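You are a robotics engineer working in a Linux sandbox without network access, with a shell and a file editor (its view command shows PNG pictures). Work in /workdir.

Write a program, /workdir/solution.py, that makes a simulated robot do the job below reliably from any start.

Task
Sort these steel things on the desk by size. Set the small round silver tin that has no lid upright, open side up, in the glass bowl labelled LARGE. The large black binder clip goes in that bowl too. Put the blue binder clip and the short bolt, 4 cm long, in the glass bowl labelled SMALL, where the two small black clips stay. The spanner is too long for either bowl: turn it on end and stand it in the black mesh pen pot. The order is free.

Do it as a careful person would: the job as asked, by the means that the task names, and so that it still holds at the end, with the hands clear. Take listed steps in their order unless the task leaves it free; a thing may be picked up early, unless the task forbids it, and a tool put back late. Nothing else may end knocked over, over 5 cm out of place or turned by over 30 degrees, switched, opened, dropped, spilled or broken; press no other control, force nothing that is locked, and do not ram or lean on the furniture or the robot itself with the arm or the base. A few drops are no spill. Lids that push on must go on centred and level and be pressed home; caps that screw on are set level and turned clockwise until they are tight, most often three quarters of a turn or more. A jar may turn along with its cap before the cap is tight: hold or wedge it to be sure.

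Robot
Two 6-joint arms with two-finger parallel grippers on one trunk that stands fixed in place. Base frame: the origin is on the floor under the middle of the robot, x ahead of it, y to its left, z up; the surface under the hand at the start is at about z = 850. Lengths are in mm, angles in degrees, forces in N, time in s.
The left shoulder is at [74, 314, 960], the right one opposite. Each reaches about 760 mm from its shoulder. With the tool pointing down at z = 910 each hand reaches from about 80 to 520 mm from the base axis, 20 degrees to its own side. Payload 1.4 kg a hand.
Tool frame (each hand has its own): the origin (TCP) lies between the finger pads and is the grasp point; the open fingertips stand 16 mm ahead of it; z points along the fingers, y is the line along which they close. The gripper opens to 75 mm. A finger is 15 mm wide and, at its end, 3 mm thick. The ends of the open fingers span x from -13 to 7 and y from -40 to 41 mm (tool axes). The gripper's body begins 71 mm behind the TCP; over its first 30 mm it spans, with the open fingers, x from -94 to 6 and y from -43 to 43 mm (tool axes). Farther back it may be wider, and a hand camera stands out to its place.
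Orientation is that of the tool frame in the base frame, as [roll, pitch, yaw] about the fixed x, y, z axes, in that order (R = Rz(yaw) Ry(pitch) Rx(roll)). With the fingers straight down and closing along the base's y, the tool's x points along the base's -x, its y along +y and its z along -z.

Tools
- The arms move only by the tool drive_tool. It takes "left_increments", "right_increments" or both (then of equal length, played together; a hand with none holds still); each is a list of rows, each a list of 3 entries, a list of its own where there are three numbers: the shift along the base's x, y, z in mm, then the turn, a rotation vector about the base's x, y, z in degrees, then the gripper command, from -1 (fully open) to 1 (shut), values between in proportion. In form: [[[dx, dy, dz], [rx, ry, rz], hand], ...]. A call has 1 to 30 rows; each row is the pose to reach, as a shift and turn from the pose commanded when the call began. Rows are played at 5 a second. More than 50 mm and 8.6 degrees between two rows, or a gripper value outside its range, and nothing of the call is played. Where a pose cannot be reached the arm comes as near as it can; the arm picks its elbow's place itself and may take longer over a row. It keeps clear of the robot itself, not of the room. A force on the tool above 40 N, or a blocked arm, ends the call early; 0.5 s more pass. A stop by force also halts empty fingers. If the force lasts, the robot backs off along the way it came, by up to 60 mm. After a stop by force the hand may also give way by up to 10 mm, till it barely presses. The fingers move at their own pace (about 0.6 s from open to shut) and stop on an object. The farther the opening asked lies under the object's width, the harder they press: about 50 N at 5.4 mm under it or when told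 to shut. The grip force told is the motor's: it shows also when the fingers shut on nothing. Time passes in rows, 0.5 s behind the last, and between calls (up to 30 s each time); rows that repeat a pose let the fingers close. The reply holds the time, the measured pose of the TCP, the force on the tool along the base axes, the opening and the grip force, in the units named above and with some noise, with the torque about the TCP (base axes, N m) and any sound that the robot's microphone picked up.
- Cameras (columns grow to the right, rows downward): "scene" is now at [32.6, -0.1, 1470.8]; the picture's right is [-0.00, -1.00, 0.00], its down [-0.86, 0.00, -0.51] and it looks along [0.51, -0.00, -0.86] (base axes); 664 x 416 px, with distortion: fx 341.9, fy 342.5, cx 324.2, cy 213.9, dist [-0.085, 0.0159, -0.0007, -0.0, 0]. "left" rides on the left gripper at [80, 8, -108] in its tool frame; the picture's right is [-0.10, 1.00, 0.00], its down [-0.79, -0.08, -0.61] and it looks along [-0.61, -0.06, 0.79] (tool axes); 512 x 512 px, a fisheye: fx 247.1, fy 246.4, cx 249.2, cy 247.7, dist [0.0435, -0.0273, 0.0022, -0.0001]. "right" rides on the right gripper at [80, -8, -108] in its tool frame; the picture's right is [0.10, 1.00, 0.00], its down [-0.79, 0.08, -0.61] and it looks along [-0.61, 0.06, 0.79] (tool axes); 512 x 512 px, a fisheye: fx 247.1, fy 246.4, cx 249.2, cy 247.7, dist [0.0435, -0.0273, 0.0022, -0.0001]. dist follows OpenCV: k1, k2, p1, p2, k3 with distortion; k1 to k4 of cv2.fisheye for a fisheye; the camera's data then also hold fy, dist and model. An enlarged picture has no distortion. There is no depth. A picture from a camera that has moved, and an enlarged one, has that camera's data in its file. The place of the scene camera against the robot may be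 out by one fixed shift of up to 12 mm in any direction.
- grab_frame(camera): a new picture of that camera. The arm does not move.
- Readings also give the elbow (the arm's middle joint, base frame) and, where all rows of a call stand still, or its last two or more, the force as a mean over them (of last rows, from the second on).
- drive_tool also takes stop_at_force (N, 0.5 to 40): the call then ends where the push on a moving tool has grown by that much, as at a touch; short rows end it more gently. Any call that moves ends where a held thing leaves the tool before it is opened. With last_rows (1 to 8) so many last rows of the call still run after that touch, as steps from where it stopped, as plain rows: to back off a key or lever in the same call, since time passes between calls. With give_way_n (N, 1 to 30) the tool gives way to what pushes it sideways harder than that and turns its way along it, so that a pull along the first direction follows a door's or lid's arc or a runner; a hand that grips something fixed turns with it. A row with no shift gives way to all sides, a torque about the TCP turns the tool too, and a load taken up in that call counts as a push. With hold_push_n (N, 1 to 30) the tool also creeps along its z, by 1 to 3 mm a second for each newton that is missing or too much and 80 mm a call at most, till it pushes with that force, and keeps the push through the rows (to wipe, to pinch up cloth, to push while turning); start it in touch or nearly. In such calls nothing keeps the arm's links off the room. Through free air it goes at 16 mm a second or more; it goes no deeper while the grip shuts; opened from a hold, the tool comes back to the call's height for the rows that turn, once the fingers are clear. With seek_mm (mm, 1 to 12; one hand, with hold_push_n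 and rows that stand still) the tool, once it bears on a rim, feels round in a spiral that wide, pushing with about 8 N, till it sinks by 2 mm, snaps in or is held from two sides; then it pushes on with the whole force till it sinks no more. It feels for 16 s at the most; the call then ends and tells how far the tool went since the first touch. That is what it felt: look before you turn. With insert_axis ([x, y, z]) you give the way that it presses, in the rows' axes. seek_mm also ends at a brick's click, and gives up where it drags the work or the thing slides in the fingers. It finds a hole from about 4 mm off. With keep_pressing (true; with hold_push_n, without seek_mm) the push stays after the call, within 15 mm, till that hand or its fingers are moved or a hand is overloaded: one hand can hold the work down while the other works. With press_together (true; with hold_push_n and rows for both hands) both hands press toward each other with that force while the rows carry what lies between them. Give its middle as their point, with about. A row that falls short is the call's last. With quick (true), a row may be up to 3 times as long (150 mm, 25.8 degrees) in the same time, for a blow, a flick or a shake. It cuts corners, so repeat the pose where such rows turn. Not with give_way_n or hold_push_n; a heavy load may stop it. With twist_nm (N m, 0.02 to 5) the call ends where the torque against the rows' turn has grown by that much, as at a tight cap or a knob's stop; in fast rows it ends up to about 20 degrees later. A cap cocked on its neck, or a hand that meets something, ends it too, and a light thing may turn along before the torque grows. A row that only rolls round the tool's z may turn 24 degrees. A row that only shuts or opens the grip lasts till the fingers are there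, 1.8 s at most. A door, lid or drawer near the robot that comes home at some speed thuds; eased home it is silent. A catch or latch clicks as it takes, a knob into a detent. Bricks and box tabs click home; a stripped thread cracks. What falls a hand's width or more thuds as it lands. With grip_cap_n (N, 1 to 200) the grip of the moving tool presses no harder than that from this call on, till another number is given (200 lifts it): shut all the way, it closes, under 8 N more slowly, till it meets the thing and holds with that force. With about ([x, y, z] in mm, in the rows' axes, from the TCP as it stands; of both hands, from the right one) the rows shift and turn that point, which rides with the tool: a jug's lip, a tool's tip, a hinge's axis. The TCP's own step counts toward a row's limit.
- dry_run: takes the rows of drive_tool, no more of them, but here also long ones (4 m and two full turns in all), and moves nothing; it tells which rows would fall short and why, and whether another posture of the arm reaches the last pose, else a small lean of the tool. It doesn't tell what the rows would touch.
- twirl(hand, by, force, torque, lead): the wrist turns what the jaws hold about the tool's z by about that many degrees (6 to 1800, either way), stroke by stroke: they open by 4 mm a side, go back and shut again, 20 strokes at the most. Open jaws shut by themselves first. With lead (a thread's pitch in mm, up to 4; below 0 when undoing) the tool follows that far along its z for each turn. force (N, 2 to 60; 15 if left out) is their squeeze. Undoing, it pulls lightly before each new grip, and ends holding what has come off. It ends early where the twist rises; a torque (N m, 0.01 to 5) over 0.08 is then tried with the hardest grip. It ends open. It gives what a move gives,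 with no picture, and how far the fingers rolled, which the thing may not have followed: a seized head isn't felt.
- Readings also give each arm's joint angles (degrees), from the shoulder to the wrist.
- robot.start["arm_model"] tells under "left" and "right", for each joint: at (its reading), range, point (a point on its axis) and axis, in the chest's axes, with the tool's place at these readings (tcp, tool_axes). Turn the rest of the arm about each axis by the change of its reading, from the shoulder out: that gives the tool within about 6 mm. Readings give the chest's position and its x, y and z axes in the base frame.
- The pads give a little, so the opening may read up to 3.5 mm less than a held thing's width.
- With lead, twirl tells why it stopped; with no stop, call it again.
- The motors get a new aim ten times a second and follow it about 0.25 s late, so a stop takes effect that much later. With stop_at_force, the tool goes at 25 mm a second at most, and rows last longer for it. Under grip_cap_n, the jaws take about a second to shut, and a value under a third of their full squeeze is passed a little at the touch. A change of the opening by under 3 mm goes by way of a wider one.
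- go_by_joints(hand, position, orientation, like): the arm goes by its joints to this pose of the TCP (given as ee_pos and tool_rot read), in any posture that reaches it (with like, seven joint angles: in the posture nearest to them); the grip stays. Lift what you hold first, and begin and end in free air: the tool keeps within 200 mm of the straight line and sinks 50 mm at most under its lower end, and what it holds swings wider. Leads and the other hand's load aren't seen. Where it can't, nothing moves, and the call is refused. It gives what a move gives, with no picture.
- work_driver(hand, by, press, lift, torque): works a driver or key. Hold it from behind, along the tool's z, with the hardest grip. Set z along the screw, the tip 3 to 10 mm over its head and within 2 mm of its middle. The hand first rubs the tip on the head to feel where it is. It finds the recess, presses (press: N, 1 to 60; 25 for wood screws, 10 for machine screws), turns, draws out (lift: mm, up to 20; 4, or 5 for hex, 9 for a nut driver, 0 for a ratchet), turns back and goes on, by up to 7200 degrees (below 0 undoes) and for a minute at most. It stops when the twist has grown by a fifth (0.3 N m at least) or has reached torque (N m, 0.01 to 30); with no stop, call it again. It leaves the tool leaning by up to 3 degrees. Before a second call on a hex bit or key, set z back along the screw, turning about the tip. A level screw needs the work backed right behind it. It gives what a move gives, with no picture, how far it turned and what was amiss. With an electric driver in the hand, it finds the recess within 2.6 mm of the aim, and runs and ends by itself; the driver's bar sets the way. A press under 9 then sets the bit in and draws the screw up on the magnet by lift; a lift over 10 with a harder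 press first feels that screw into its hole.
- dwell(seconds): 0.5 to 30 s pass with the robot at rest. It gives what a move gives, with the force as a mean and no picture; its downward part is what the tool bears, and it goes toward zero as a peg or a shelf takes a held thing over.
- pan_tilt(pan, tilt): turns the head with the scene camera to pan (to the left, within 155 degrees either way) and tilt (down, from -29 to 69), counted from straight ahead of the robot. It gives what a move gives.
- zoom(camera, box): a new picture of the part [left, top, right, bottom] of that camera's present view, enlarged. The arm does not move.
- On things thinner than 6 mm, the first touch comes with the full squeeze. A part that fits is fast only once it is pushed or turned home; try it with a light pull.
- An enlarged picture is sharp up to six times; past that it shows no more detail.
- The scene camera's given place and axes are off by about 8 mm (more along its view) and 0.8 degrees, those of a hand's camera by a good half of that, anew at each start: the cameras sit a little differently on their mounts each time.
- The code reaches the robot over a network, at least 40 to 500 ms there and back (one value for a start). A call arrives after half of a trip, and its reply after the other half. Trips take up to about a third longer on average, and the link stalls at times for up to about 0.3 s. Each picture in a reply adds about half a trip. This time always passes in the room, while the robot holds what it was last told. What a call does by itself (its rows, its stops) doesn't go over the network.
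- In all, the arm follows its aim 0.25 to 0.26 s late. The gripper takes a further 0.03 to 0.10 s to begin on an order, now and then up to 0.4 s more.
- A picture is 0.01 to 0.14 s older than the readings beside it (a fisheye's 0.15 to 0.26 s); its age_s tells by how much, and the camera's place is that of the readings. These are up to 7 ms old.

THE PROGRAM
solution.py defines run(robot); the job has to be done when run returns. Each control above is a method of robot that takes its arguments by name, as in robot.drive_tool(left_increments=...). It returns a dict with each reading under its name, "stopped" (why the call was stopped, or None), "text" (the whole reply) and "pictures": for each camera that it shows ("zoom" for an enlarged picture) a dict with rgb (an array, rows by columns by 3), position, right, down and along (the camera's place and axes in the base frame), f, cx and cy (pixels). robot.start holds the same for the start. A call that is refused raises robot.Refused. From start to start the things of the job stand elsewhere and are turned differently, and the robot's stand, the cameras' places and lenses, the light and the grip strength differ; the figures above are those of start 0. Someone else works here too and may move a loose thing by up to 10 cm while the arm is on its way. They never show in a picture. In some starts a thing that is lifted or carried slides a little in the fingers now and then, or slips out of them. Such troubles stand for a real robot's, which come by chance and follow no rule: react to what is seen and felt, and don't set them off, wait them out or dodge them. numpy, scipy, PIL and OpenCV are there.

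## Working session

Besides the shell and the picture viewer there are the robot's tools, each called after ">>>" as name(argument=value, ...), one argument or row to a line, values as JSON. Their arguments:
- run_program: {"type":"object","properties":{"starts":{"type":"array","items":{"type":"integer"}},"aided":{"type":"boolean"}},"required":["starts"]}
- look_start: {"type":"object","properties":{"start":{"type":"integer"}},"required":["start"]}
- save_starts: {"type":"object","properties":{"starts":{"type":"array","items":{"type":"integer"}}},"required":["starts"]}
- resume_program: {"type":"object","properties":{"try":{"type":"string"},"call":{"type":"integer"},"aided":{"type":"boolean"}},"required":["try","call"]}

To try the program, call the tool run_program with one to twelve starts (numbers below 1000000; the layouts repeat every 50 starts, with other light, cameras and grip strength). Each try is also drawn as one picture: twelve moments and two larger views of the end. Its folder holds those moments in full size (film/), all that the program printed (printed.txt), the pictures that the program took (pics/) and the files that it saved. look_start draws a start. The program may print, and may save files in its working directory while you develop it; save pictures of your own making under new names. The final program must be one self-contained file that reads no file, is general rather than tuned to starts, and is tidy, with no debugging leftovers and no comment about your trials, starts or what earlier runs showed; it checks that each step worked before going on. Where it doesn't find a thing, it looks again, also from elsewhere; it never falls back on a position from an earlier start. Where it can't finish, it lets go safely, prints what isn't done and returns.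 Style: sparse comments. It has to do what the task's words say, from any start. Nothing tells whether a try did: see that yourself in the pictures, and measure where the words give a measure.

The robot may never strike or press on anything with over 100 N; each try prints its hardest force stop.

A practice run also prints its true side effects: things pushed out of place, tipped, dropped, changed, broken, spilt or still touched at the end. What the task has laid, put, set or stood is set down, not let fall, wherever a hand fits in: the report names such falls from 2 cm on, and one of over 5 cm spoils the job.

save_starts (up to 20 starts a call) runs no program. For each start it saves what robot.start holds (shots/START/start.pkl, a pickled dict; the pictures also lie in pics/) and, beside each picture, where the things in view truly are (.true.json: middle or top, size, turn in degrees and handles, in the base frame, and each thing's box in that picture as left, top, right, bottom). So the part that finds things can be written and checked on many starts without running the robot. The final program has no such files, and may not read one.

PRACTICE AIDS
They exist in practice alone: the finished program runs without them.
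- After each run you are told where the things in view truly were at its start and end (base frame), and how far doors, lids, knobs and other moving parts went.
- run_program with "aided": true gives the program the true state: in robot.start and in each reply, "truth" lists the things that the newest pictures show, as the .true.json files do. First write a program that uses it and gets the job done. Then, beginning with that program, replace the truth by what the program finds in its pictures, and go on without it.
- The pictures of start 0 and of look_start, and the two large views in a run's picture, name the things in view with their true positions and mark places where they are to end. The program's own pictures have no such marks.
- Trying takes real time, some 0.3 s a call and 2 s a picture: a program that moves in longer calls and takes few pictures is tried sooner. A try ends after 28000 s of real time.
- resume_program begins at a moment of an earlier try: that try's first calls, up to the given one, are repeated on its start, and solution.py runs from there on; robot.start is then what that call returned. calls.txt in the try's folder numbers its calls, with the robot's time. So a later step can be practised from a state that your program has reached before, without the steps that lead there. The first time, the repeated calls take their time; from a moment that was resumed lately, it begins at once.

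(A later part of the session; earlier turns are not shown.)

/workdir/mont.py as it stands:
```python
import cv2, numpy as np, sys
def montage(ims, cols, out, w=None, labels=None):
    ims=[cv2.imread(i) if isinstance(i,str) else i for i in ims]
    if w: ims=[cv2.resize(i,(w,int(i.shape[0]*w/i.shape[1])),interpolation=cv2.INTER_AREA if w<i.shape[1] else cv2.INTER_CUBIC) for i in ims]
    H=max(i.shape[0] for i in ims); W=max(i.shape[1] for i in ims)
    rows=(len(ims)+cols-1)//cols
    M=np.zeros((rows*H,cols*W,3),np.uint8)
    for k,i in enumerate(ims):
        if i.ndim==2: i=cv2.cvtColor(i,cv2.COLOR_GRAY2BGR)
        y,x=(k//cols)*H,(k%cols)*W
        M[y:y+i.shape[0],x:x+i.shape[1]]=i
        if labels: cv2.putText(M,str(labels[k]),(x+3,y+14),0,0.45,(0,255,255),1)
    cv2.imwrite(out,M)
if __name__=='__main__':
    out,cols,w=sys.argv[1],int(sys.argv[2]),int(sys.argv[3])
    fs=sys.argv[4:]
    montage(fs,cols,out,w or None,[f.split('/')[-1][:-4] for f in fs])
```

View /workdir/v/b.png

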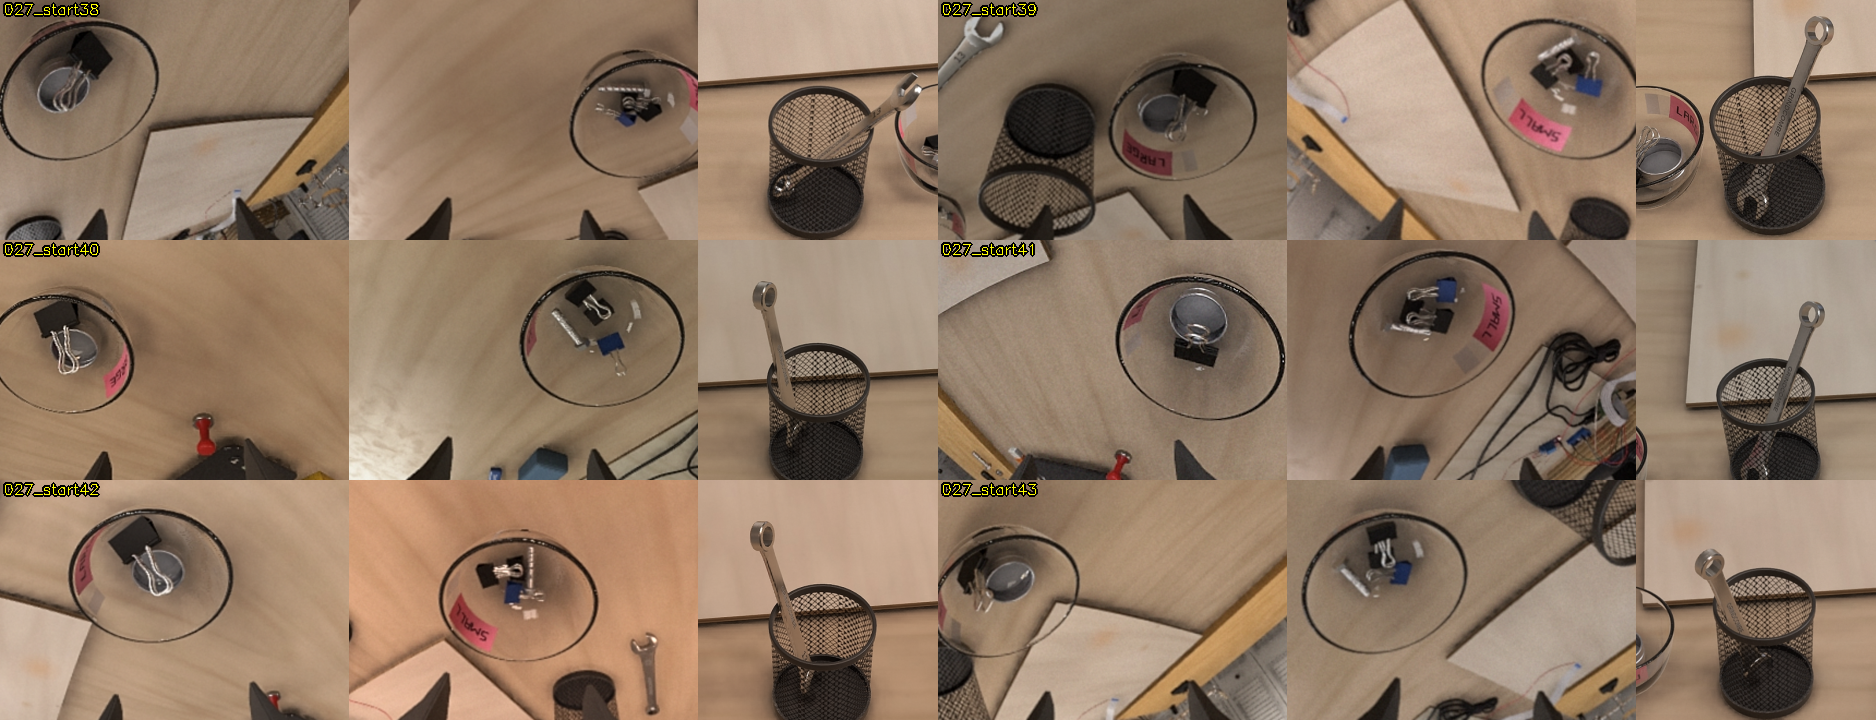

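View /workdir/v/a.png

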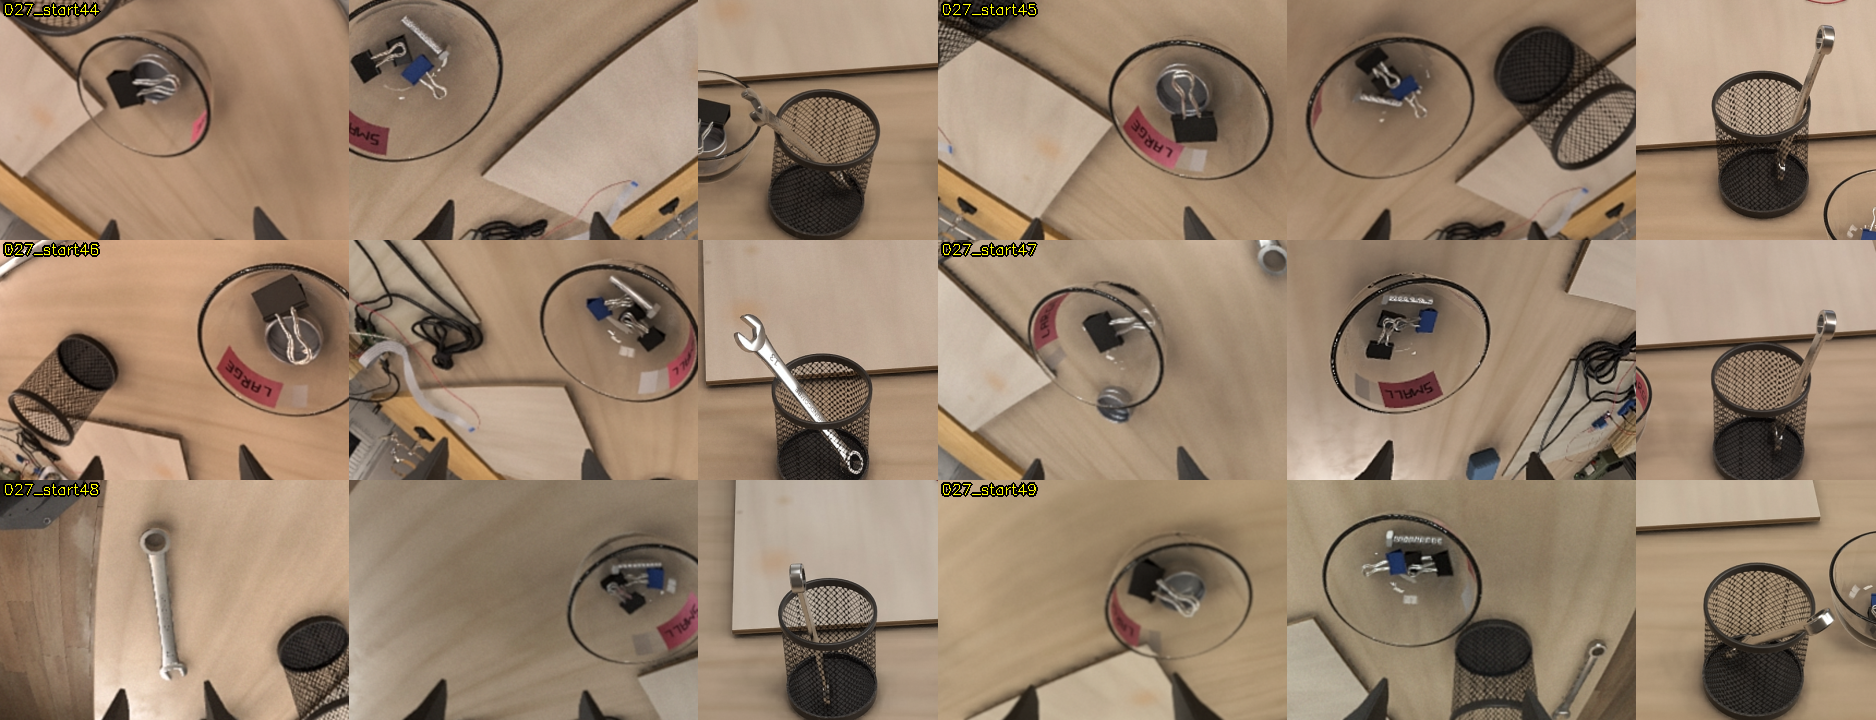

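```bash
cd /workdir; python3 mont.py v/a.png 4 400 runs/027_start47/pics/{089_left,101_left,113_left,252_left}.png runs/027_start44/pics/{366_right,390_right,419_right,486_right}.png; sed -n '76,135p' runs/027_start47/calls.txt | awk '{printf "%s:%s(%s) ", $1, substr($4,1,2), $2}'
```

```text
76:dr(123.6) 77:dr(125.2) 78:dw(126.3) 79:gr(126.4) 80:zo(126.9) 81:dr(129.0) 82:dw(130.1) 83:gr(130.2) 84:dr(132.9) 85:dr(135.0) 86:dr(136.6) 87:dr(138.2) 88:dw(139.3) 89:gr(139.4) 90:zo(139.8) 91:dr(141.7) 92:dw(142.8) 93:gr(142.9) 94:dr(144.6) 95:dr(145.7) 96:dr(146.7) 97:dr(147.7) 98:dr(148.7) 99:dr(149.6) 100:dr(150.4) 101:dr(151.2) 102:dr(152.0) 103:dr(152.8) 104:dr(153.6) 105:dr(154.4) 106:dr(158.8) 107:dr(160.0) 108:dw(161.1) 109:dr(161.9) 110:dr(162.9) 111:dr(163.9) 112:dr(165.8) 113:dr(166.7) 114:dr(169.3) 115:dr(172.9) 116:zo(173.0) 117:zo(173.1) 118:zo(173.3) 119:zo(173.4) 120:zo(173.6) 121:zo(173.7) 122:zo(179.5) 123:zo(187.6) 124:zo(187.8) 125:zo(187.9) 126:zo(188.0) 127:zo(188.2) 128:zo(188.3) 129:zo(194.2) 130:zo(201.9) 131:zo(202.0) 132:zo(202.2) 133:zo(202.3) 134:zo(202.4) 135:zo(202.6) 
```

View /workdir/v/a.png

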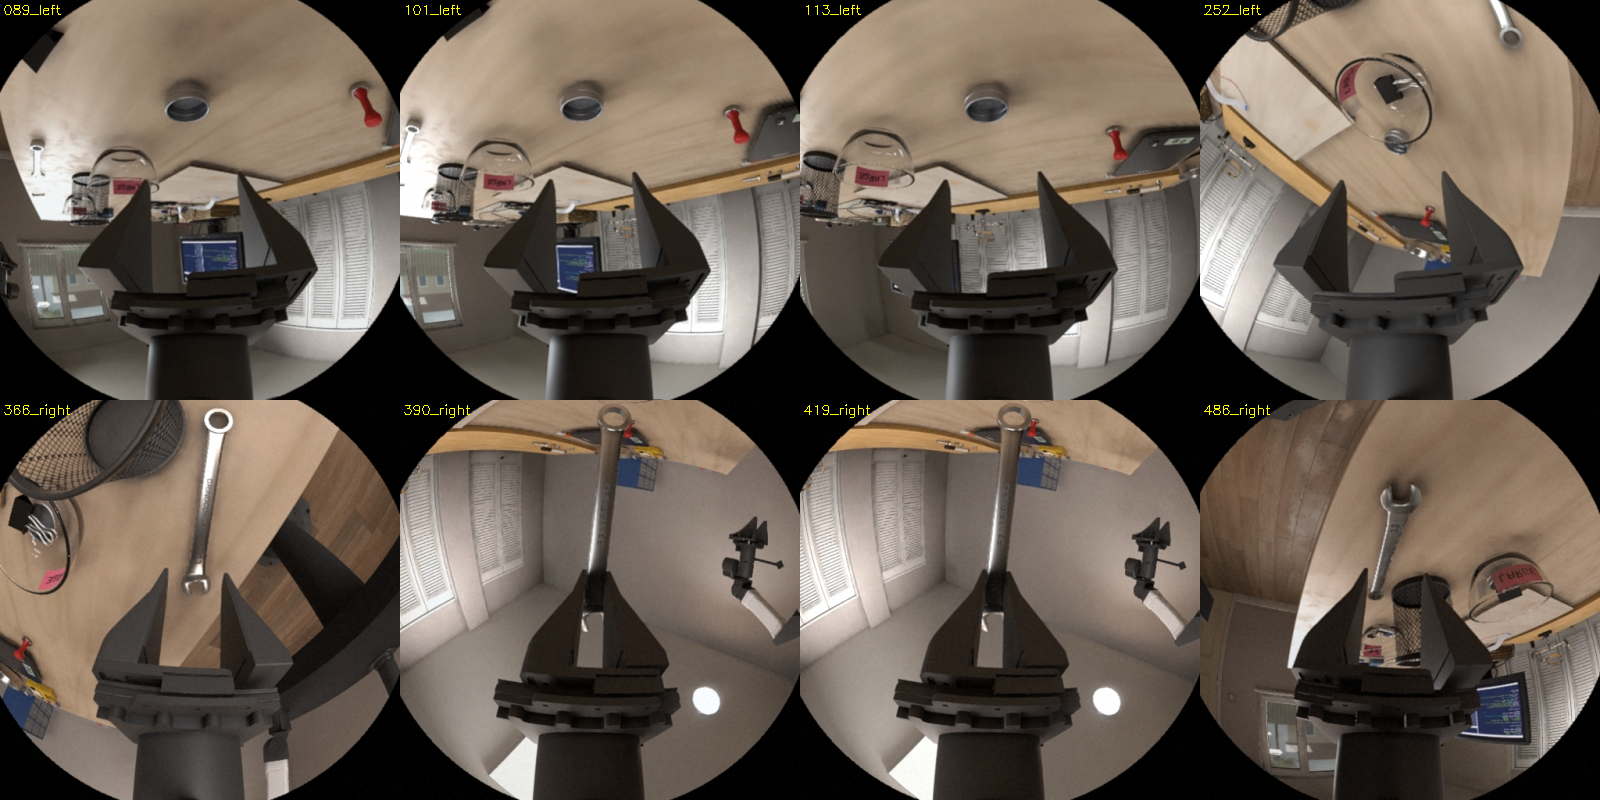

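```bash
cd /workdir; cmp solution.py final_027.py && echo same; ls; ls runs 2>/dev/null | tail -20; wc -l src/*
```

```text
same
build.py
dev
final_023.py
final_027.py
mont.py
pics
runs
shots
solution.py
src
src_007
src_008
src_011
src_018
src_019
src_021
src_027
start0
tab.py
v
024_start36
024_start37
025_start37
026_start137
026_start78
026_start79
026_start86
026_start87
027_start38
027_start39
027_start40
027_start41
027_start42
027_start43
027_start44
027_start45
027_start46
027_start47
027_start48
027_start49
  366 src/p1_geom.py
  377 src/p2_vision.py
  178 src/p3_desk.py
  376 src/p4_arm.py
  241 src/p5_plan.py
  345 src/p6_job.py
 1883 total
```

```bash
cd /workdir; cat src/p6_job.py
```

```text
# ---------------------------------------------------------------- the job

GOALS = {"tin": "LARGE", "large clip": "LARGE", "blue clip": "SMALL", "bolt": "SMALL", "spanner": "pot"}
SQUEEZE = {"tin": 25, "large clip": 30, "blue clip": 25, "bolt": 35, "spanner": 30}
ATTEMPTS = 8
SEARCHES = 3
ROUNDS = 30


class Job:
    def __init__(self, robot):
        self.robot, self.desk = robot, Desk(robot)
        self.arms = {side: Arm(robot, side, self.desk) for side in ("left", "right")}
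        self.places, self.contents, self.done = {}, {}, set()
        self.attempts, self.failed = dict.fromkeys(GOALS, 0), {kind: [] for kind in GOALS}
        self.misses, self.doubted, self.upturned = dict.fromkeys(GOALS, 0), set(), False
        # a fit can also break down on a picture that shows too little
        self.troubles = (Setback, robot.Refused, ValueError, IndexError, cv2.error)

    def use(self, arm):
        """Gives one arm the desk to itself."""
        for other in self.arms.values():
            if other is not arm:
                other.park()
        return arm

    def carrier(self):
        return next((arm for arm in self.arms.values() if arm.load is not None), None)

    def loose(self):
        """The kinds that are neither in their place nor in a hand."""
        held = self.carrier() and self.carrier().load.kind
        return [kind for kind in GOALS if kind not in self.done and kind != held]

    def pending(self):
        """The kinds that are still worth a try, those that were not found last."""
        kinds = [kind for kind in self.loose() if self.attempts[kind] < ATTEMPTS and self.misses[kind] < SEARCHES]
        return sorted(kinds, key=self.misses.get)

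    # looking

    def survey(self):
        self.use(None)
        self.desk.survey(self.loose())
        truth_check(self)  #D

    def prepare(self):
        """Calibrates the arms and tells the bowls apart: SMALL is the one that holds the black clips."""
        for side, arm in self.arms.items():
            if not arm.calibrated:
                self.use(arm).calibrate()
            self.inspect(side)
        large, small = sorted(self.arms, key=lambda side: self.contents[side].black)
        self.places = {"SMALL": small, "LARGE": large, "pot": "pot"}

    def track(self, view, place):
        """Updates a vessel's place from a picture."""
        known = self.desk.vessels[place]
        found = max(fit_rim(view, known), fit_rim(view, known, (2,)), key=lambda fit: fit.score)
        note("  rim", place, (found.at - known.at)[:2].round(1), round(found.score, 2), round(found.seen, 2))  #D
        if found.seen > 0.3 and found.score < 0.35:
            self.doubt(place, f"the rim of a {known.kind} is not where it was")
        elif found.seen > 0.3 and found.score > 0.5:
            known.at = found.at

    def doubt(self, subject, complaint):
        """Asks for a new survey, unless the last one has already found the subject where it is now taken to be."""
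        at = {**self.desk.vessels, **self.desk.things}[subject].at
        if not any(name == subject and np.linalg.norm(at - place) < 6 for name, place in self.doubted):
            self.doubted.add((subject, tuple(at)))
            raise Setback(complaint)

    def inspect(self, place):
        """Looks into a bowl from above and notes what lies in it."""
        arm, bowl = self.use(self.arms[place]), self.desk.vessels[place]
        arm.open(STROKE)
        q = arm.viewpoint(bowl.at, 200)
        if q is None:
            raise Setback("no view into a bowl was found")
        arm.travel(q)
        view = arm.look()
        self.track(view, place)
        self.contents[place] = Contents(view, bowl)
        note("  inspect", place, round(self.contents[place].tin.score, 2), self.contents[place].black)  #D
        return self.contents[place]

    def heap(self, place):
        """What lies in a vessel, as obstacles; a bowl that has moved is looked into again."""
        if place == "pot":
            return []
        if np.linalg.norm(self.contents[place].at - self.desk.vessels[place].at) > 4 and self.carrier() is None:
            self.inspect(place)
        return self.contents[place].placed(self.desk.vessels[place].at)

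    def confirm(self, kind, released=False):
        """Looks whether a thing is in its vessel; a part of it will do if it has just been let go in a bowl."""
        place = self.places[GOALS[kind]]
        if place == "pot":
            self.use(None)
            sign = self.desk.pot_change() if self.desk.filled else 0
        else:
            before, now = self.contents[place], self.inspect(place)
            sign = now.tin.score if kind == "tin" else now.change(before) * (3 if released else 1)
        note("  sign", kind, sign)  #D
        if sign > SIGNS[kind]:
            self.done.add(kind)
            self.upturned |= kind == "tin" and not self.contents[place].hollow
        return kind in self.done

    def search(self, kind):
        """Looks for what the scene camera does not find: in its vessel, then over the desk with the hand cameras."""
        desk = self.desk
        if self.confirm(kind):
            return
        for side in sorted(self.arms, key=lambda side: side != self.places[GOALS[kind]]):
            arm = self.arms[side]
            for place, ahead, out in ((side, 60, 45), ("pot", 60, 0), (side, -90, 130), (side, -130, 0)):
                q = arm.viewpoint(desk.vessels[place].at + [ahead, out * arm.sign, 0], 240)
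                if q is not None:
                    self.use(arm).travel(q)
                    desk.find_things(arm.look(), [kind])
                    if kind in desk.things:
                        return
        self.misses[kind] += 1

    def check_vessels(self, arm):
        """Makes sure, by the scene camera and by the hand's, that the vessels are still where the map has them."""
        desk = self.desk
        hand = arm.look()
        middle = np.mean([vessel.at for vessel in desk.vessels.values()], 0)
        scene = desk.enlarge(middle + 60 * UP, 0.42).moved(desk.error)
        scene.hide(arm.outline(), 6)
        keep("check", scene, *desk.vessels.values())  #D
        for place, vessel in desk.vessels.items():
            steep = unit(vessel.at + vessel.height * UP - hand.eye)[2] < -0.5
            fits = [fit for fit in (fit_rim(view, vessel) for view in [scene, hand][:1 + steep]) if fit.seen > 0.3]
            note("  vessel", place, steep, [(round(f.score, 2), round(f.seen, 2), round(np.linalg.norm(f.at - vessel.at), 1)) for f in fits])  #D
            if fits and max(fit.score for fit in fits) < 0.33:
                self.doubt(place, f"the rim of a {vessel.kind} is not where it was")

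    def check_neighbours(self, view, target):
        """Makes sure that what lies near a thing is still where the map has it."""
        for thing in self.desk.things.values():
            if thing is not target and np.linalg.norm(thing.at - target.at) < 120 + thing.reach:
                fit = self.desk.measure(view, thing, 5, 5)
                note("  near", thing.kind, round(fit.score, 2), round(fit.seen, 2))  #D
                if fit.seen > 0.8 and fit.score < 0.12:
                    self.doubt(thing.kind, f"the {thing.kind} is not where it was")

    # moving things

    def hover(self, arm, p, R, height):
        """Brings the hand over a pose, first above the vessels and then as low as is safe, and looks."""
        q = arm.solve(p, R)[0][0]
        for extra in (0, 15, 30, 50, 75):
            low = arm.column(q, p[2] + height + extra)[-1]
            points = carried(arm.body(), *arm.poses(low))
            if clearance(points, self.desk.obstacles())[0] > 13:
                break
        high = arm.column(low, p[2] + height + extra + DESK + CRUISE - points[..., 2].min())[-1]
        self.use(arm).travel(high)
        self.check_vessels(arm)
        arm.descend(low)
        return arm.look()

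    def plan(self, thing):
        """The arm and the move that take a thing, or else push it to where it can be taken."""
        place = self.places[GOALS[thing.kind]]
        for arms in ([arm for side, arm in self.arms.items() if place in (side, "pot")], self.arms.values()):
            plan = plan_transfer(arms, thing, self.desk.vessels[place], self.heap(place), self.desk.obstacles(),
                                 self.failed[thing.kind])
            if plan is not None:
                note("pick", thing.kind, plan[0].side, describe(plan[1]), "->", describe(plan[2]))  #D
                return plan[:2]
        plan = plan_nudge(self.arms.values(), thing, self.desk)
        if plan is None:
            raise Setback(f"no way to move the {thing.kind} was found")
        note("nudge", thing.kind, plan[0].side, describe(plan[1]), plan[1].stroke)  #D
        return plan

    def reach(self, kind):
        """Looks at a thing from close by and lowers the open fingers onto it; gives the arm and its move."""
        desk = self.desk
        for _ in range(3):
            thing = desk.things[kind]
            arm, move = self.plan(thing)
            self.use(arm).open(move.opening)
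            view = self.hover(arm, move.p, move.R, max(42, 105 - (move.R @ arm.mount[0])[2]))
            seen = desk.measure(view, thing, 16, 14)
            note("  seen", (seen.at - thing.at)[:2].round(1), round(seen.yaw - thing.yaw, 1), round(seen.score, 2), round(seen.seen, 2))  #D
            keep("hover", view, seen)  #D
            if seen.score < 0.8 * LEAST_FIT[kind]:
                self.failed[kind] += [move.R] * (self.attempts[kind] > 1)
                raise Setback(f"the {kind} is not where it was")
            self.check_neighbours(view, thing)
            desk.things[kind] = seen
            if np.linalg.norm(seen.at - thing.at) < 7 and abs(seen.yaw - thing.yaw) < 8:
                break
        else:
            raise Setback(f"the {kind} could not be pinned down")
        twist = turn((seen.yaw - thing.yaw) * UP)
        move.p, move.R = seen.at + twist @ (move.p - thing.at), twist @ move.R
        arm.settle(move.p, move.R)
        short = arm.lower(move.p, move.R, 0 if kind == "tin" else 5)
        note("  down", round(short, 1), (arm.pose()[0] - move.p).round(1), turn_between(arm.pose()[1], move.R).round(1))  #D
        if short > 4.5:
            self.failed[kind].append(move.R)
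            raise Setback(f"the fingers met something over the {kind}")
        return arm, move

    def pick(self, kind):
        arm, move = self.reach(kind)
        if move.load is None:
            arm.sweep(move.stroke)
            raise Setback(f"the {kind} had to be pushed into the open")
        arm.shut(SQUEEZE[kind])
        note("  width", arm.width)  #D
        if not -4.5 < arm.width - move.load.width < 5.5:
            arm.open(move.opening)
            self.failed[kind].append(move.R)
            raise Setback(f"the grip on the {kind} failed")
        arm.load, arm.load.source = move.load, (arm.pose()[0], move.R)
        del self.desk.things[kind]
        arm.rise(30, 0.3)
        self.check_grip(arm)

    def check_grip(self, arm):
        if not arm.holding():
            raise Setback(f"the {arm.load.kind} is no longer in the fingers")

    def deliver(self, arm):
        desk, kind = self.desk, arm.load.kind
        place = self.places[GOALS[kind]]
        vessel = desk.vessels[place]
        release = plan_release(arm, arm.load, vessel, self.heap(place), desk.obstacles())
        if release is None:
            self.failed[kind].append(arm.load.source[1])
            self.put_back(arm)
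            raise Setback(f"no way to set the {kind} down was found")
        before = vessel.at
        bottom = carried(arm.body(), release.p, release.R)[:, 2].min()
        view = self.hover(arm, release.p, release.R, DESK + vessel.height + 24 - bottom)
        self.check_grip(arm)
        keep("over", view)  #D
        if place == "pot":  #D
            keep("overpot", desk.enlarge(vessel.at + 170 * UP, 0.3).moved(desk.error), vessel)  #D
        self.track(view, place)
        p = release.p + vessel.at - before
        arm.settle(p, release.R)
        short = arm.lower(p, release.R, 6 if place == "pot" else 0)
        note("  set", describe(release), round(short, 1), (arm.pose()[0] - p).round(1), turn_between(arm.pose()[1], release.R).round(1), arm.width)  #D
        self.check_grip(arm)
        if short > (25 if place == "pot" else 12):
            raise Setback(f"the {kind} met something on its way down")
        arm.open(release.opening)
        arm.load = None
        if place == "pot":
            arm.back_off()
            arm.rise(25)
            desk.filled = True
        else:
            arm.climb(DESK + vessel.height + 40)
        if not self.confirm(kind, released=True):
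            raise Setback(f"the {kind} was not seen in its place")

    def put_back(self, arm):
        """Sets what the hand holds down where it was taken."""
        p, R = arm.load.source
        self.hover(arm, p, R, 42)
        arm.settle(p, R)
        if arm.lower(p, R) > 15:
            raise Setback(f"the {arm.load.kind} could not be put back")
        arm.open(arm.width + 14)
        arm.load = None
        arm.climb(p[2] + 60)

    def recover(self):
        """Gets the hands out of wherever they are; what is still held stays held."""
        for arm in self.arms.values():
            if not arm.parked:
                arm.read(self.robot.dwell(seconds=0.5))
                if arm.load is not None and not arm.holding():
                    arm.load = None
                arm.climb(arm.pose()[0][2] + 60)
                if arm.load is None:
                    arm.open(STROKE)

    def work(self):
        """One round: map the desk and move one thing."""
        self.survey()
        if not self.places:
            self.prepare()
            self.survey()
        arm = self.carrier()
        kind = arm.load.kind if arm else self.pending()[0]
        if arm is None and kind not in self.desk.things:
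            self.search(kind)
            if kind not in self.desk.things:
                return
        self.attempts[kind] += 1
        if arm is None:
            self.pick(kind)
        elif self.attempts[kind] % 3 == 0:
            self.failed[kind].append(arm.load.source[1])
            self.put_back(arm)
            raise Setback(f"the {kind} needs another grip")
        self.deliver(self.carrier())

    def finish(self):
        for _ in range(3):
            try:
                if self.carrier() is not None:
                    self.put_back(self.carrier())
                self.use(None)
                break
            except self.troubles as trouble:
                print(f"Clearing the hands: {trouble}.")
        for kind in GOALS:
            if kind not in self.done:
                print(f"Not done: the {kind} has not been seen in its place.")
        if self.upturned:
            print("Not done: the tin does not stand open side up.")

    def run(self):
        troubled = False
        for _ in range(ROUNDS):
            try:
                if troubled:
                    self.recover()
                troubled = False
                if self.carrier() is None and not self.pending():
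                    break
                self.work()
            except self.troubles as trouble:
                print(f"Looking again: {trouble}.")
                troubled = True
        self.finish()


def run(robot):
    robot = Recorder(robot)  #D
    Job(robot).run()
    robot.finish()  #D
```

```bash
cd /workdir; cat src/p5_plan.py
```

```text
# ---------------------------------------------------------------- planning

HOPELESS = 500


class Load:
    """A thing as it sits in the hand, in the tool frame."""

    def __init__(self, thing, p, R):
        shape = SHAPES[thing.kind]
        self.kind, self.width, self.source = thing.kind, shape.width, None
        self.axes = R.T @ turn(thing.yaw * UP)
        self.origin = R.T @ (thing.at - p)
        self.points = np.float32(self.local(shape.points))
        self.solid = self.points[shape.solid][::2]
        self.hulls = [self.local(part) for part in (*shape.parts, *shape.wires)]
        self.centre = self.local(shape.height / 2 * UP)
        self.foot = self.local(np.array([np.sign(self.centre @ self.axes[:, 0]) * shape.reach, 0, 4]))

    def local(self, points):
        return points @ self.axes.T + self.origin


class Move:
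    """A pose at which the fingers shut on a load, open, or begin a stroke."""

    def __init__(self, p, R, opening, cost, load=None):
        self.p, self.R, self.opening, self.cost, self.load, self.stroke = p, R, opening, cost, load, None


def crowding(gap, wanted):
    """The cost of keeping less than the wanted gap."""
    return 2 * np.maximum(wanted - gap, 0) + 15 * np.maximum(0.4 * wanted - gap, 0) + 1000 * (gap < 0.5)


def strain(spare):
    return 1.5 * np.maximum(10 - spare, 0) + 1000 * (spare < 2.5)


def hand_gaps(p, R, openings, obstacles):
    """The clearance of the hand from the obstacles, and of its body from the desk."""
    gaps = np.zeros(len(p))
    for opening in np.unique(openings):
        hand, chosen = hand_points(opening), np.broadcast_to(openings == opening, len(p))
        points = carried(hand, p[chosen], R[chosen])
        gaps[chosen] = np.minimum(clearance(points, obstacles), points[:, hand[:, 2] < -30, 2].min(1) - DESK - 4)
    return gaps


def stand_off(R, opening):
    """How far the TCP is above the desk when a fingertip touches it."""
    return -16 * R[:, 2, 2] + np.maximum(-7 * R[:, 2, 0], 4 * R[:, 2, 0]) + np.abs(R[:, 2, 1]) * opening / 2


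def snagging(desk, p, R, opening):
    """The cost of a fingertip beyond the desk's edge: unless it is the higher one, it catches there as it shuts."""
    across = np.multiply.outer((-1, 1), R[:, :, 1] * opening[:, None])
    beyond = desk.depth(p + 16 * R[:, :, 2] + across / 2) < 5
    return 30 * (np.maximum(1.5 - across[..., 2], 0) * beyond).sum(0)


def plan_grasps(arm, thing, obstacles):
    """Ways to take a thing from the desk, the best first."""
    shape, round_thing = SHAPES[thing.kind], thing.kind == "tin"
    most = {"tin": 0, "bolt": 28}.get(thing.kind, 14)
    headings, skews = np.arange(0, 360, 15 if round_thing else 180), np.arange(-most, most + 1, 7)
    heading, skew, pitch, roll, grip, play = combinations(
        headings, skews, (-10, 0, 8, 16, 24, 32, 40), (-15, -10, -5, 0, 5, 10, 15), shape.grips, (13, 20, 28))
    R, opening = attitude(thing.yaw + heading + skew, pitch, roll), np.minimum(shape.width + play, STROKE)
    lowest = stand_off(R, opening) + 7 * round_thing
    ahead = np.minimum((lowest - 0.55 * shape.flank) / -R[:, 2, 2], 14)
    p = thing.placed(np.outer(grip, [1, 0, 0])) - R[:, :, 2] * ahead[:, None]
    p[:, 2] = DESK + lowest
    miss = np.abs(R[:, 2, 1]) * (opening + shape.width) / 2
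    cost = 0.7 * np.abs(skew) + 0.8 * np.abs(roll) + 25 * np.maximum(miss - 0.45 * shape.flank, 0)
    cost += 0.1 * np.abs(pitch - (6 if thing.kind == "spanner" else 16)) + 0.7 * np.maximum(pitch - 26, 0)
    cost += strain(arm.solve(p, R)[1]) + snagging(arm.desk, p, R, opening) + 2 * (0 < grip) * (grip < 10)
    order = np.argsort(cost)[:(cost < 1000).sum()]
    kept = np.concatenate([order[pitch[order] == value][:260] for value in np.unique(pitch)])
    p, R, opening, cost = p[kept], R[kept], opening[kept], cost[kept]
    others = [obstacle for obstacle in obstacles if obstacle is not thing]
    cost += crowding(hand_gaps(p, R, opening, others), 12) + crowding(hand_gaps(p, R, opening, [thing]), 10) / 2
    moves, styles = [], set()
    for k, source in zip(np.argsort(cost), kept[np.argsort(cost)]):
        style = (0 if round_thing else heading[source], pitch[source], grip[source] > 0)
        if cost[k] < HOPELESS and style not in styles:
            styles.add(style)
            aligned = Thing(thing.kind, p[k], thing.yaw + skew[source])
            aligned.at = thing.placed(np.array([grip[source], 0, 0])) - turn(aligned.yaw * UP)[:, 0] * grip[source]
            moves.append(Move(p[k], R[k], opening[k], cost[k], Load(aligned, p[k], R[k])))
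    return moves


def reachable(arm, R, anchor, point):
    """Those attitudes in which the arm can bring a point of the tool near a place."""
    return R[arm.solve(point - R @ anchor, R)[1] > 0]


def cheapest(arm, p, R, opening, cost, obstacles, wanted, limit):
    """Adds the costs of the hand's clearance and of the arm's posture, and picks the best pose under a limit."""
    best = None
    for batch in np.array_split(np.argsort(cost), len(cost) // 250 + 1)[:8]:
        batch = batch[cost[batch] < limit]
        if not len(batch):
            break
        gaps = hand_gaps(p[batch], R[batch], opening, obstacles)
        total = cost[batch] + crowding(gaps, wanted)
        viable = total < limit
        if viable.any():
            total[viable] += strain(arm.solve(p[batch[viable]], R[batch[viable]])[1])
        k = total.argmin()
        if total[k] < limit:
            best, limit = Move(p[batch[k]], R[batch[k]], opening, total[k]), total[k]
            best.gap = gaps[k]  #D
    return best


def room_opposite(arm, bowl, spots, obstacles):
    """For each spot in a bowl, what it would cost to lay a clip on the far side of the floor from it."""
    costs = []
    for away in unit(bowl.at - spots):
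        heading = np.degrees(np.arctan2(away[1], away[0]))
        R = attitude(*combinations(heading + np.array([-25, 0, 25, 155, 180, 205]), (0, 12, 22, 32, 42), (-10, 0, 10)))
        p = bowl.at + 18 * away + 28 * UP - 14 * R[:, :, 2]
        move = cheapest(arm, p, R, 38, np.zeros(len(p)), obstacles, 8, 50)
        costs.append(25 if move is None else move.cost / 2)
    return np.array(costs)


def plan_set_down(arm, load, bowl, contents, obstacles, limit):
    """Where to let go of a small thing: low over the bowl's floor and clear of what lies there."""
    opening = round(load.width + 6)
    obstacles = [Thing("wall", bowl.at), *(obstacle for obstacle in obstacles if obstacle is not bowl)]
    if load.kind == "tin":
        heading, tilt = combinations(np.arange(0, 360, 10), (-8, 0, 8, 16))
        R = turn(np.outer(heading, UP)) @ load.axes.T @ turn(np.outer(tilt, [0, -1, 0]))
        spots = circle(bowl.at, 10.5, 12)
        cost = room_opposite(arm, bowl, spots, obstacles)
    else:
        R = attitude(*combinations(np.arange(0, 360, 20), (0, 12, 22, 32, 42, 52), (-20, -10, 0, 10, 20)))
        spots = np.vstack([circle(bowl.at, *ring) for ring in ((0, 1), (9, 6), (16, 12), (22, 16), (26, 16))])
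        cost = 0.15 * np.linalg.norm(spots - bowl.at, axis=1)
    R = reachable(arm, R, load.centre, bowl.at + 15 * UP)
    if not len(R):
        return None
    R, spots, cost = np.repeat(R, len(spots), 0), np.tile(spots, (len(R), 1)), np.tile(cost, len(R))
    tips = block((-4, 7), np.outer((-1, 1), (load.width / 2, opening / 2 + 3)).ravel(), [16])
    p, solid = spots - R @ load.centre, load.solid
    points = carried(np.vstack([solid, tips, load.points[::3]]), p, R)
    radius = np.linalg.norm(points[..., :2] - np.float32(bowl.at[:2]), axis=2)
    lift = (DESK + np.interp(radius + 2, *PROFILES["bowl"]) - points[..., 2]).max(1) + 1.5
    points[..., 2] += lift[:, None]
    footprint = points[:, :len(solid) + len(tips)].copy()
    footprint[..., 2] = DESK + 8
    beside = clearance(footprint, contents)
    for _ in range(5):
        step = np.clip(1.5 * (1 - clearance(points, contents)), 0, 6)
        lift, points[..., 2] = lift + step, points[..., 2] + step[:, None]
    p, near = p + lift[:, None] * UP, clearance(points, contents)
    floor = DESK + np.interp(np.linalg.norm(spots - bowl.at, axis=1) + 6, *PROFILES["bowl"])
    fall = (p + R @ load.centre)[:, 2] - floor - 1.5 - SHAPES[load.kind].height / 2
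    cost = cost + 20 * np.abs(R[:, 2, 1]) + crowding(49 - radius.max(1), 6)
    if load.kind == "tin":
        cost += 1.5 * np.degrees(np.arccos(np.minimum(R[:, 2] @ load.axes[:, 2], 1)))
    wanted = 3 if load.kind == "large clip" else 8
    cost += 4 * np.maximum(wanted - beside, 0) + 0.8 * np.maximum(wanted - near, 0) + 1000 * (near < 0)
    move = None
    for extra in (0, 5, 10, 17, 25, 34):
        drop = fall + extra
        total = cost + (2 if load.kind == "tin" else 1) * drop + 3 * np.maximum(drop - 16, 0) + 1000 * (drop > 42)
        move = cheapest(arm, p + extra * UP, R, opening, total, obstacles, 10, move.cost if move else limit) or move
    if move is not None:  #D
        k = (np.abs(p - move.p)[:, :2].sum(1) + np.abs(R - move.R).sum((1, 2))).argmin(); move.info = (fall[k] + move.p[2] - p[k, 2], beside[k], near[k], *(spots[k] - bowl.at)[:2])  #D
    return move


def plan_stand(arm, load, pot, obstacles, limit):
    """Where to let go of the spanner: its foot on the pot's floor, its shaft leaning close to the rim."""
    down = unit(load.foot - load.centre)
    upright = Rotation.align_vectors([-UP], [down])[0].as_matrix()
    heading, toward, lean = combinations(np.arange(0, 360, 10), np.arange(0, 360, 30), (5, 11))
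    side = turn(np.outer(toward, UP))
    R = turn(side[:, :, 1] * lean[:, None]) @ turn(np.outer(heading, UP)) @ upright
    p = pot.at + 4 * UP + side[:, :, 0] * np.where(lean > 8, 4, 12)[:, None] - R @ load.foot
    shaft = carried(load.points, p, R)
    radius = np.linalg.norm(shaft[..., :2] - pot.at[:2], axis=2) * (shaft[..., 2] < DESK + pot.height + 2)
    cost = crowding(35 - radius.max(1), 8)
    cost += 4 * (1 - (side[:, :, 0] * R[:, :, 2]).sum(1)) + strain(arm.solve(p, R)[1])
    hiding = R[:, :, 2] @ unit((pot.at - arm.desk.whole.eye) * [1, 1, 0])
    cost += 40 * np.maximum(hiding - 0.65, 0)
    viable = cost < limit
    p, R, cost = p[viable], R[viable], cost[viable]
    cost += crowding(np.min([hand_gaps(p + shift, R, 45, obstacles) for shift in retreat(R)[1:4]], 0), 12)
    return cheapest(arm, p, R, 45, cost, obstacles, 18, limit)


def plan_release(arm, load, vessel, contents, obstacles, limit=HOPELESS):
    if vessel.kind == "pot":
        return plan_stand(arm, load, vessel, obstacles, limit)
    return plan_set_down(arm, load, vessel, contents, obstacles, limit)


def plan_transfer(arms, thing, vessel, contents, obstacles, failed):
    """The arm, grasp and release that together cost the least; attitudes that have failed are shunned."""
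    options = [(grasp, arm) for arm in arms for grasp in plan_grasps(arm, thing, obstacles)]
    for grasp, _ in options:
        grasp.cost += sum(max(30 - np.linalg.norm(turn_between(grasp.R, R)), 0) for R in failed)
    others, best, least = [obstacle for obstacle in obstacles if obstacle is not thing], None, HOPELESS
    for count, (grasp, arm) in enumerate(sorted(options, key=lambda option: option[0].cost)[:40]):
        if grasp.cost + 2 * count + 4 > least:
            break
        release = plan_release(arm, grasp.load, vessel, contents, others, least - grasp.cost)
        if release is not None:
            best, least = (arm, grasp, release), grasp.cost + release.cost
    return best


def plan_nudge(arms, thing, desk, length=42, opening=6):
    """The arm and the move by which the fingertips push a thing over the desk into the open."""
    obstacles, shape, best, least = desk.obstacles(), SHAPES[thing.kind], None, HOPELESS
    others, points = [obstacle for obstacle in obstacles if obstacle is not thing], thing.placed(shape.points)
    R = attitude(*combinations(np.arange(0, 360, 15), (0, 12, 24, 36), (-24, -12, 0, 12, 24)))
    for way, offset in itertools.product(circle([0, 0, 0], 1, 24), (0, -0.7, 0.7)):
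        gaps = clearance(points + np.outer(np.linspace(0, length, 5), way)[:, None], others)
        frees = gaps.min() >= min(gaps[0], 5) - 1 and gaps[-1] >= min(gaps[0] + 5, FAR)
        if not frees or desk.depth(points + length * way).min() < 20:
            continue
        spot = thing.placed(np.array([offset * shape.points[shape.solid, 0].max(), 0, 0]))
        behind = np.where(np.abs((spot - points) @ np.cross(UP, way)) < 9, (spot - points) @ way, 0)
        p = spot - (behind.max() + 10) * way - 16 * R[:, :, 2]
        p[:, 2] = DESK + stand_off(R, opening)
        stroke = (behind.max() - behind[shape.solid].max() + 6 + length) * way
        cost = crowding(gaps[-1], FAR) + 10 * (1 + way[0]) + 20 * np.abs(R[:, 2, 1]) + 20 * abs(offset)
        cost += crowding(np.min([hand_gaps(p + part * stroke, R, opening, others) for part in (0.5, 1)], 0), 8)
        for arm in arms:
            move = cheapest(arm, p, R, opening, cost + strain(arm.solve(p + stroke, R)[1]), obstacles, 8, least)
            if move is not None:
                move.stroke, best, least = stroke, (arm, move), move.cost
    return best
```

```bash
cd /workdir; cat runs/027_start47/printed.txt; sed -n 78,135p runs/027_start47/calls.txt | cut -c1-260; ls runs/027_start47 runs/027_start47/pics | head -80
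```

```text
Looking again: the grip on the tin failed.
Looking again: no way to move the tin was found.
Looking again: no way to move the tin was found.
Looking again: no way to move the tin was found.
Looking again: no way to move the tin was found.
Looking again: no way to move the tin was found.
Looking again: no way to move the tin was found.
Looking again: no way to move the tin was found.
Not done: the tin has not been seen in its place.
78 126.3 s dwell
79 126.4 s grab_frame
80 126.9 s zoom
81 129.0 s drive_tool
82 130.1 s dwell
83 130.2 s grab_frame
84 132.9 s drive_tool
85 135.0 s drive_tool
86 136.6 s drive_tool
87 138.2 s drive_tool
88 139.3 s dwell
89 139.4 s grab_frame
90 139.8 s zoom
91 141.7 s drive_tool
92 142.8 s dwell
93 142.9 s grab_frame
94 144.6 s drive_tool
95 145.7 s drive_tool
96 146.7 s drive_tool
97 147.7 s drive_tool
98 148.7 s drive_tool
99 149.6 s drive_tool
100 150.4 s drive_tool
101 151.2 s drive_tool
102 152.0 s drive_tool
103 152.8 s drive_tool
104 153.6 s drive_tool
105 154.4 s drive_tool
106 158.8 s drive_tool
107 160.0 s drive_tool
108 161.1 s dwell
109 161.9 s drive_tool
110 162.9 s drive_tool
111 163.9 s drive_tool
112 165.8 s drive_tool
113 166.7 s drive_tool
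114 169.3 s drive_tool
115 172.9 s drive_tool
116 173.0 s zoom
117 173.1 s zoom
118 173.3 s zoom
119 173.4 s zoom
120 173.6 s zoom
121 173.7 s zoom
122 179.5 s zoom
123 187.6 s zoom
124 187.8 s zoom
125 187.9 s zoom
126 188.0 s zoom
127 188.2 s zoom
128 188.3 s zoom
129 194.2 s zoom
130 201.9 s zoom
131 202.0 s zoom
132 202.2 s zoom
133 202.3 s zoom
134 202.4 s zoom
135 202.6 s zoom
runs/027_start47:
calls.txt
film
film.png
pics
printed.txt
solution.py

runs/027_start47/pics:
000_left.json
000_left.png
000_right.json
000_right.png
000_scene.json
000_scene.png
008_scene.json
008_scene.png
009_zoom.json
009_zoom.png
010_zoom.json
010_zoom.png
011_zoom.json
011_zoom.png
012_zoom.json
012_zoom.png
013_zoom.json
013_zoom.png
014_zoom.json
014_zoom.png
015_zoom.json
015_zoom.png
020_left.json
020_left.png
024_left.json
024_left.png
030_left.json
030_left.png
034_left.json
034_left.png
038_left.json
038_left.png
041_left.json
041_left.png
047_right.json
047_right.png
051_right.json
051_right.png
057_right.json
057_right.png
062_right.json
062_right.png
066_right.json
066_right.png
069_right.json
069_right.png
072_zoom.json
072_zoom.png
073_zoom.json
073_zoom.png
074_zoom.json
074_zoom.png
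075_zoom.json
075_zoom.png
076_zoom.json
076_zoom.png
077_zoom.json
077_zoom.png
078_zoom.json
078_zoom.png
085_left.json
085_left.png
086_zoom.json
086_zoom.png
089_left.json
089_left.png
096_left.json
096_left.png
097_zoom.json
097_zoom.png
101_left.json
```

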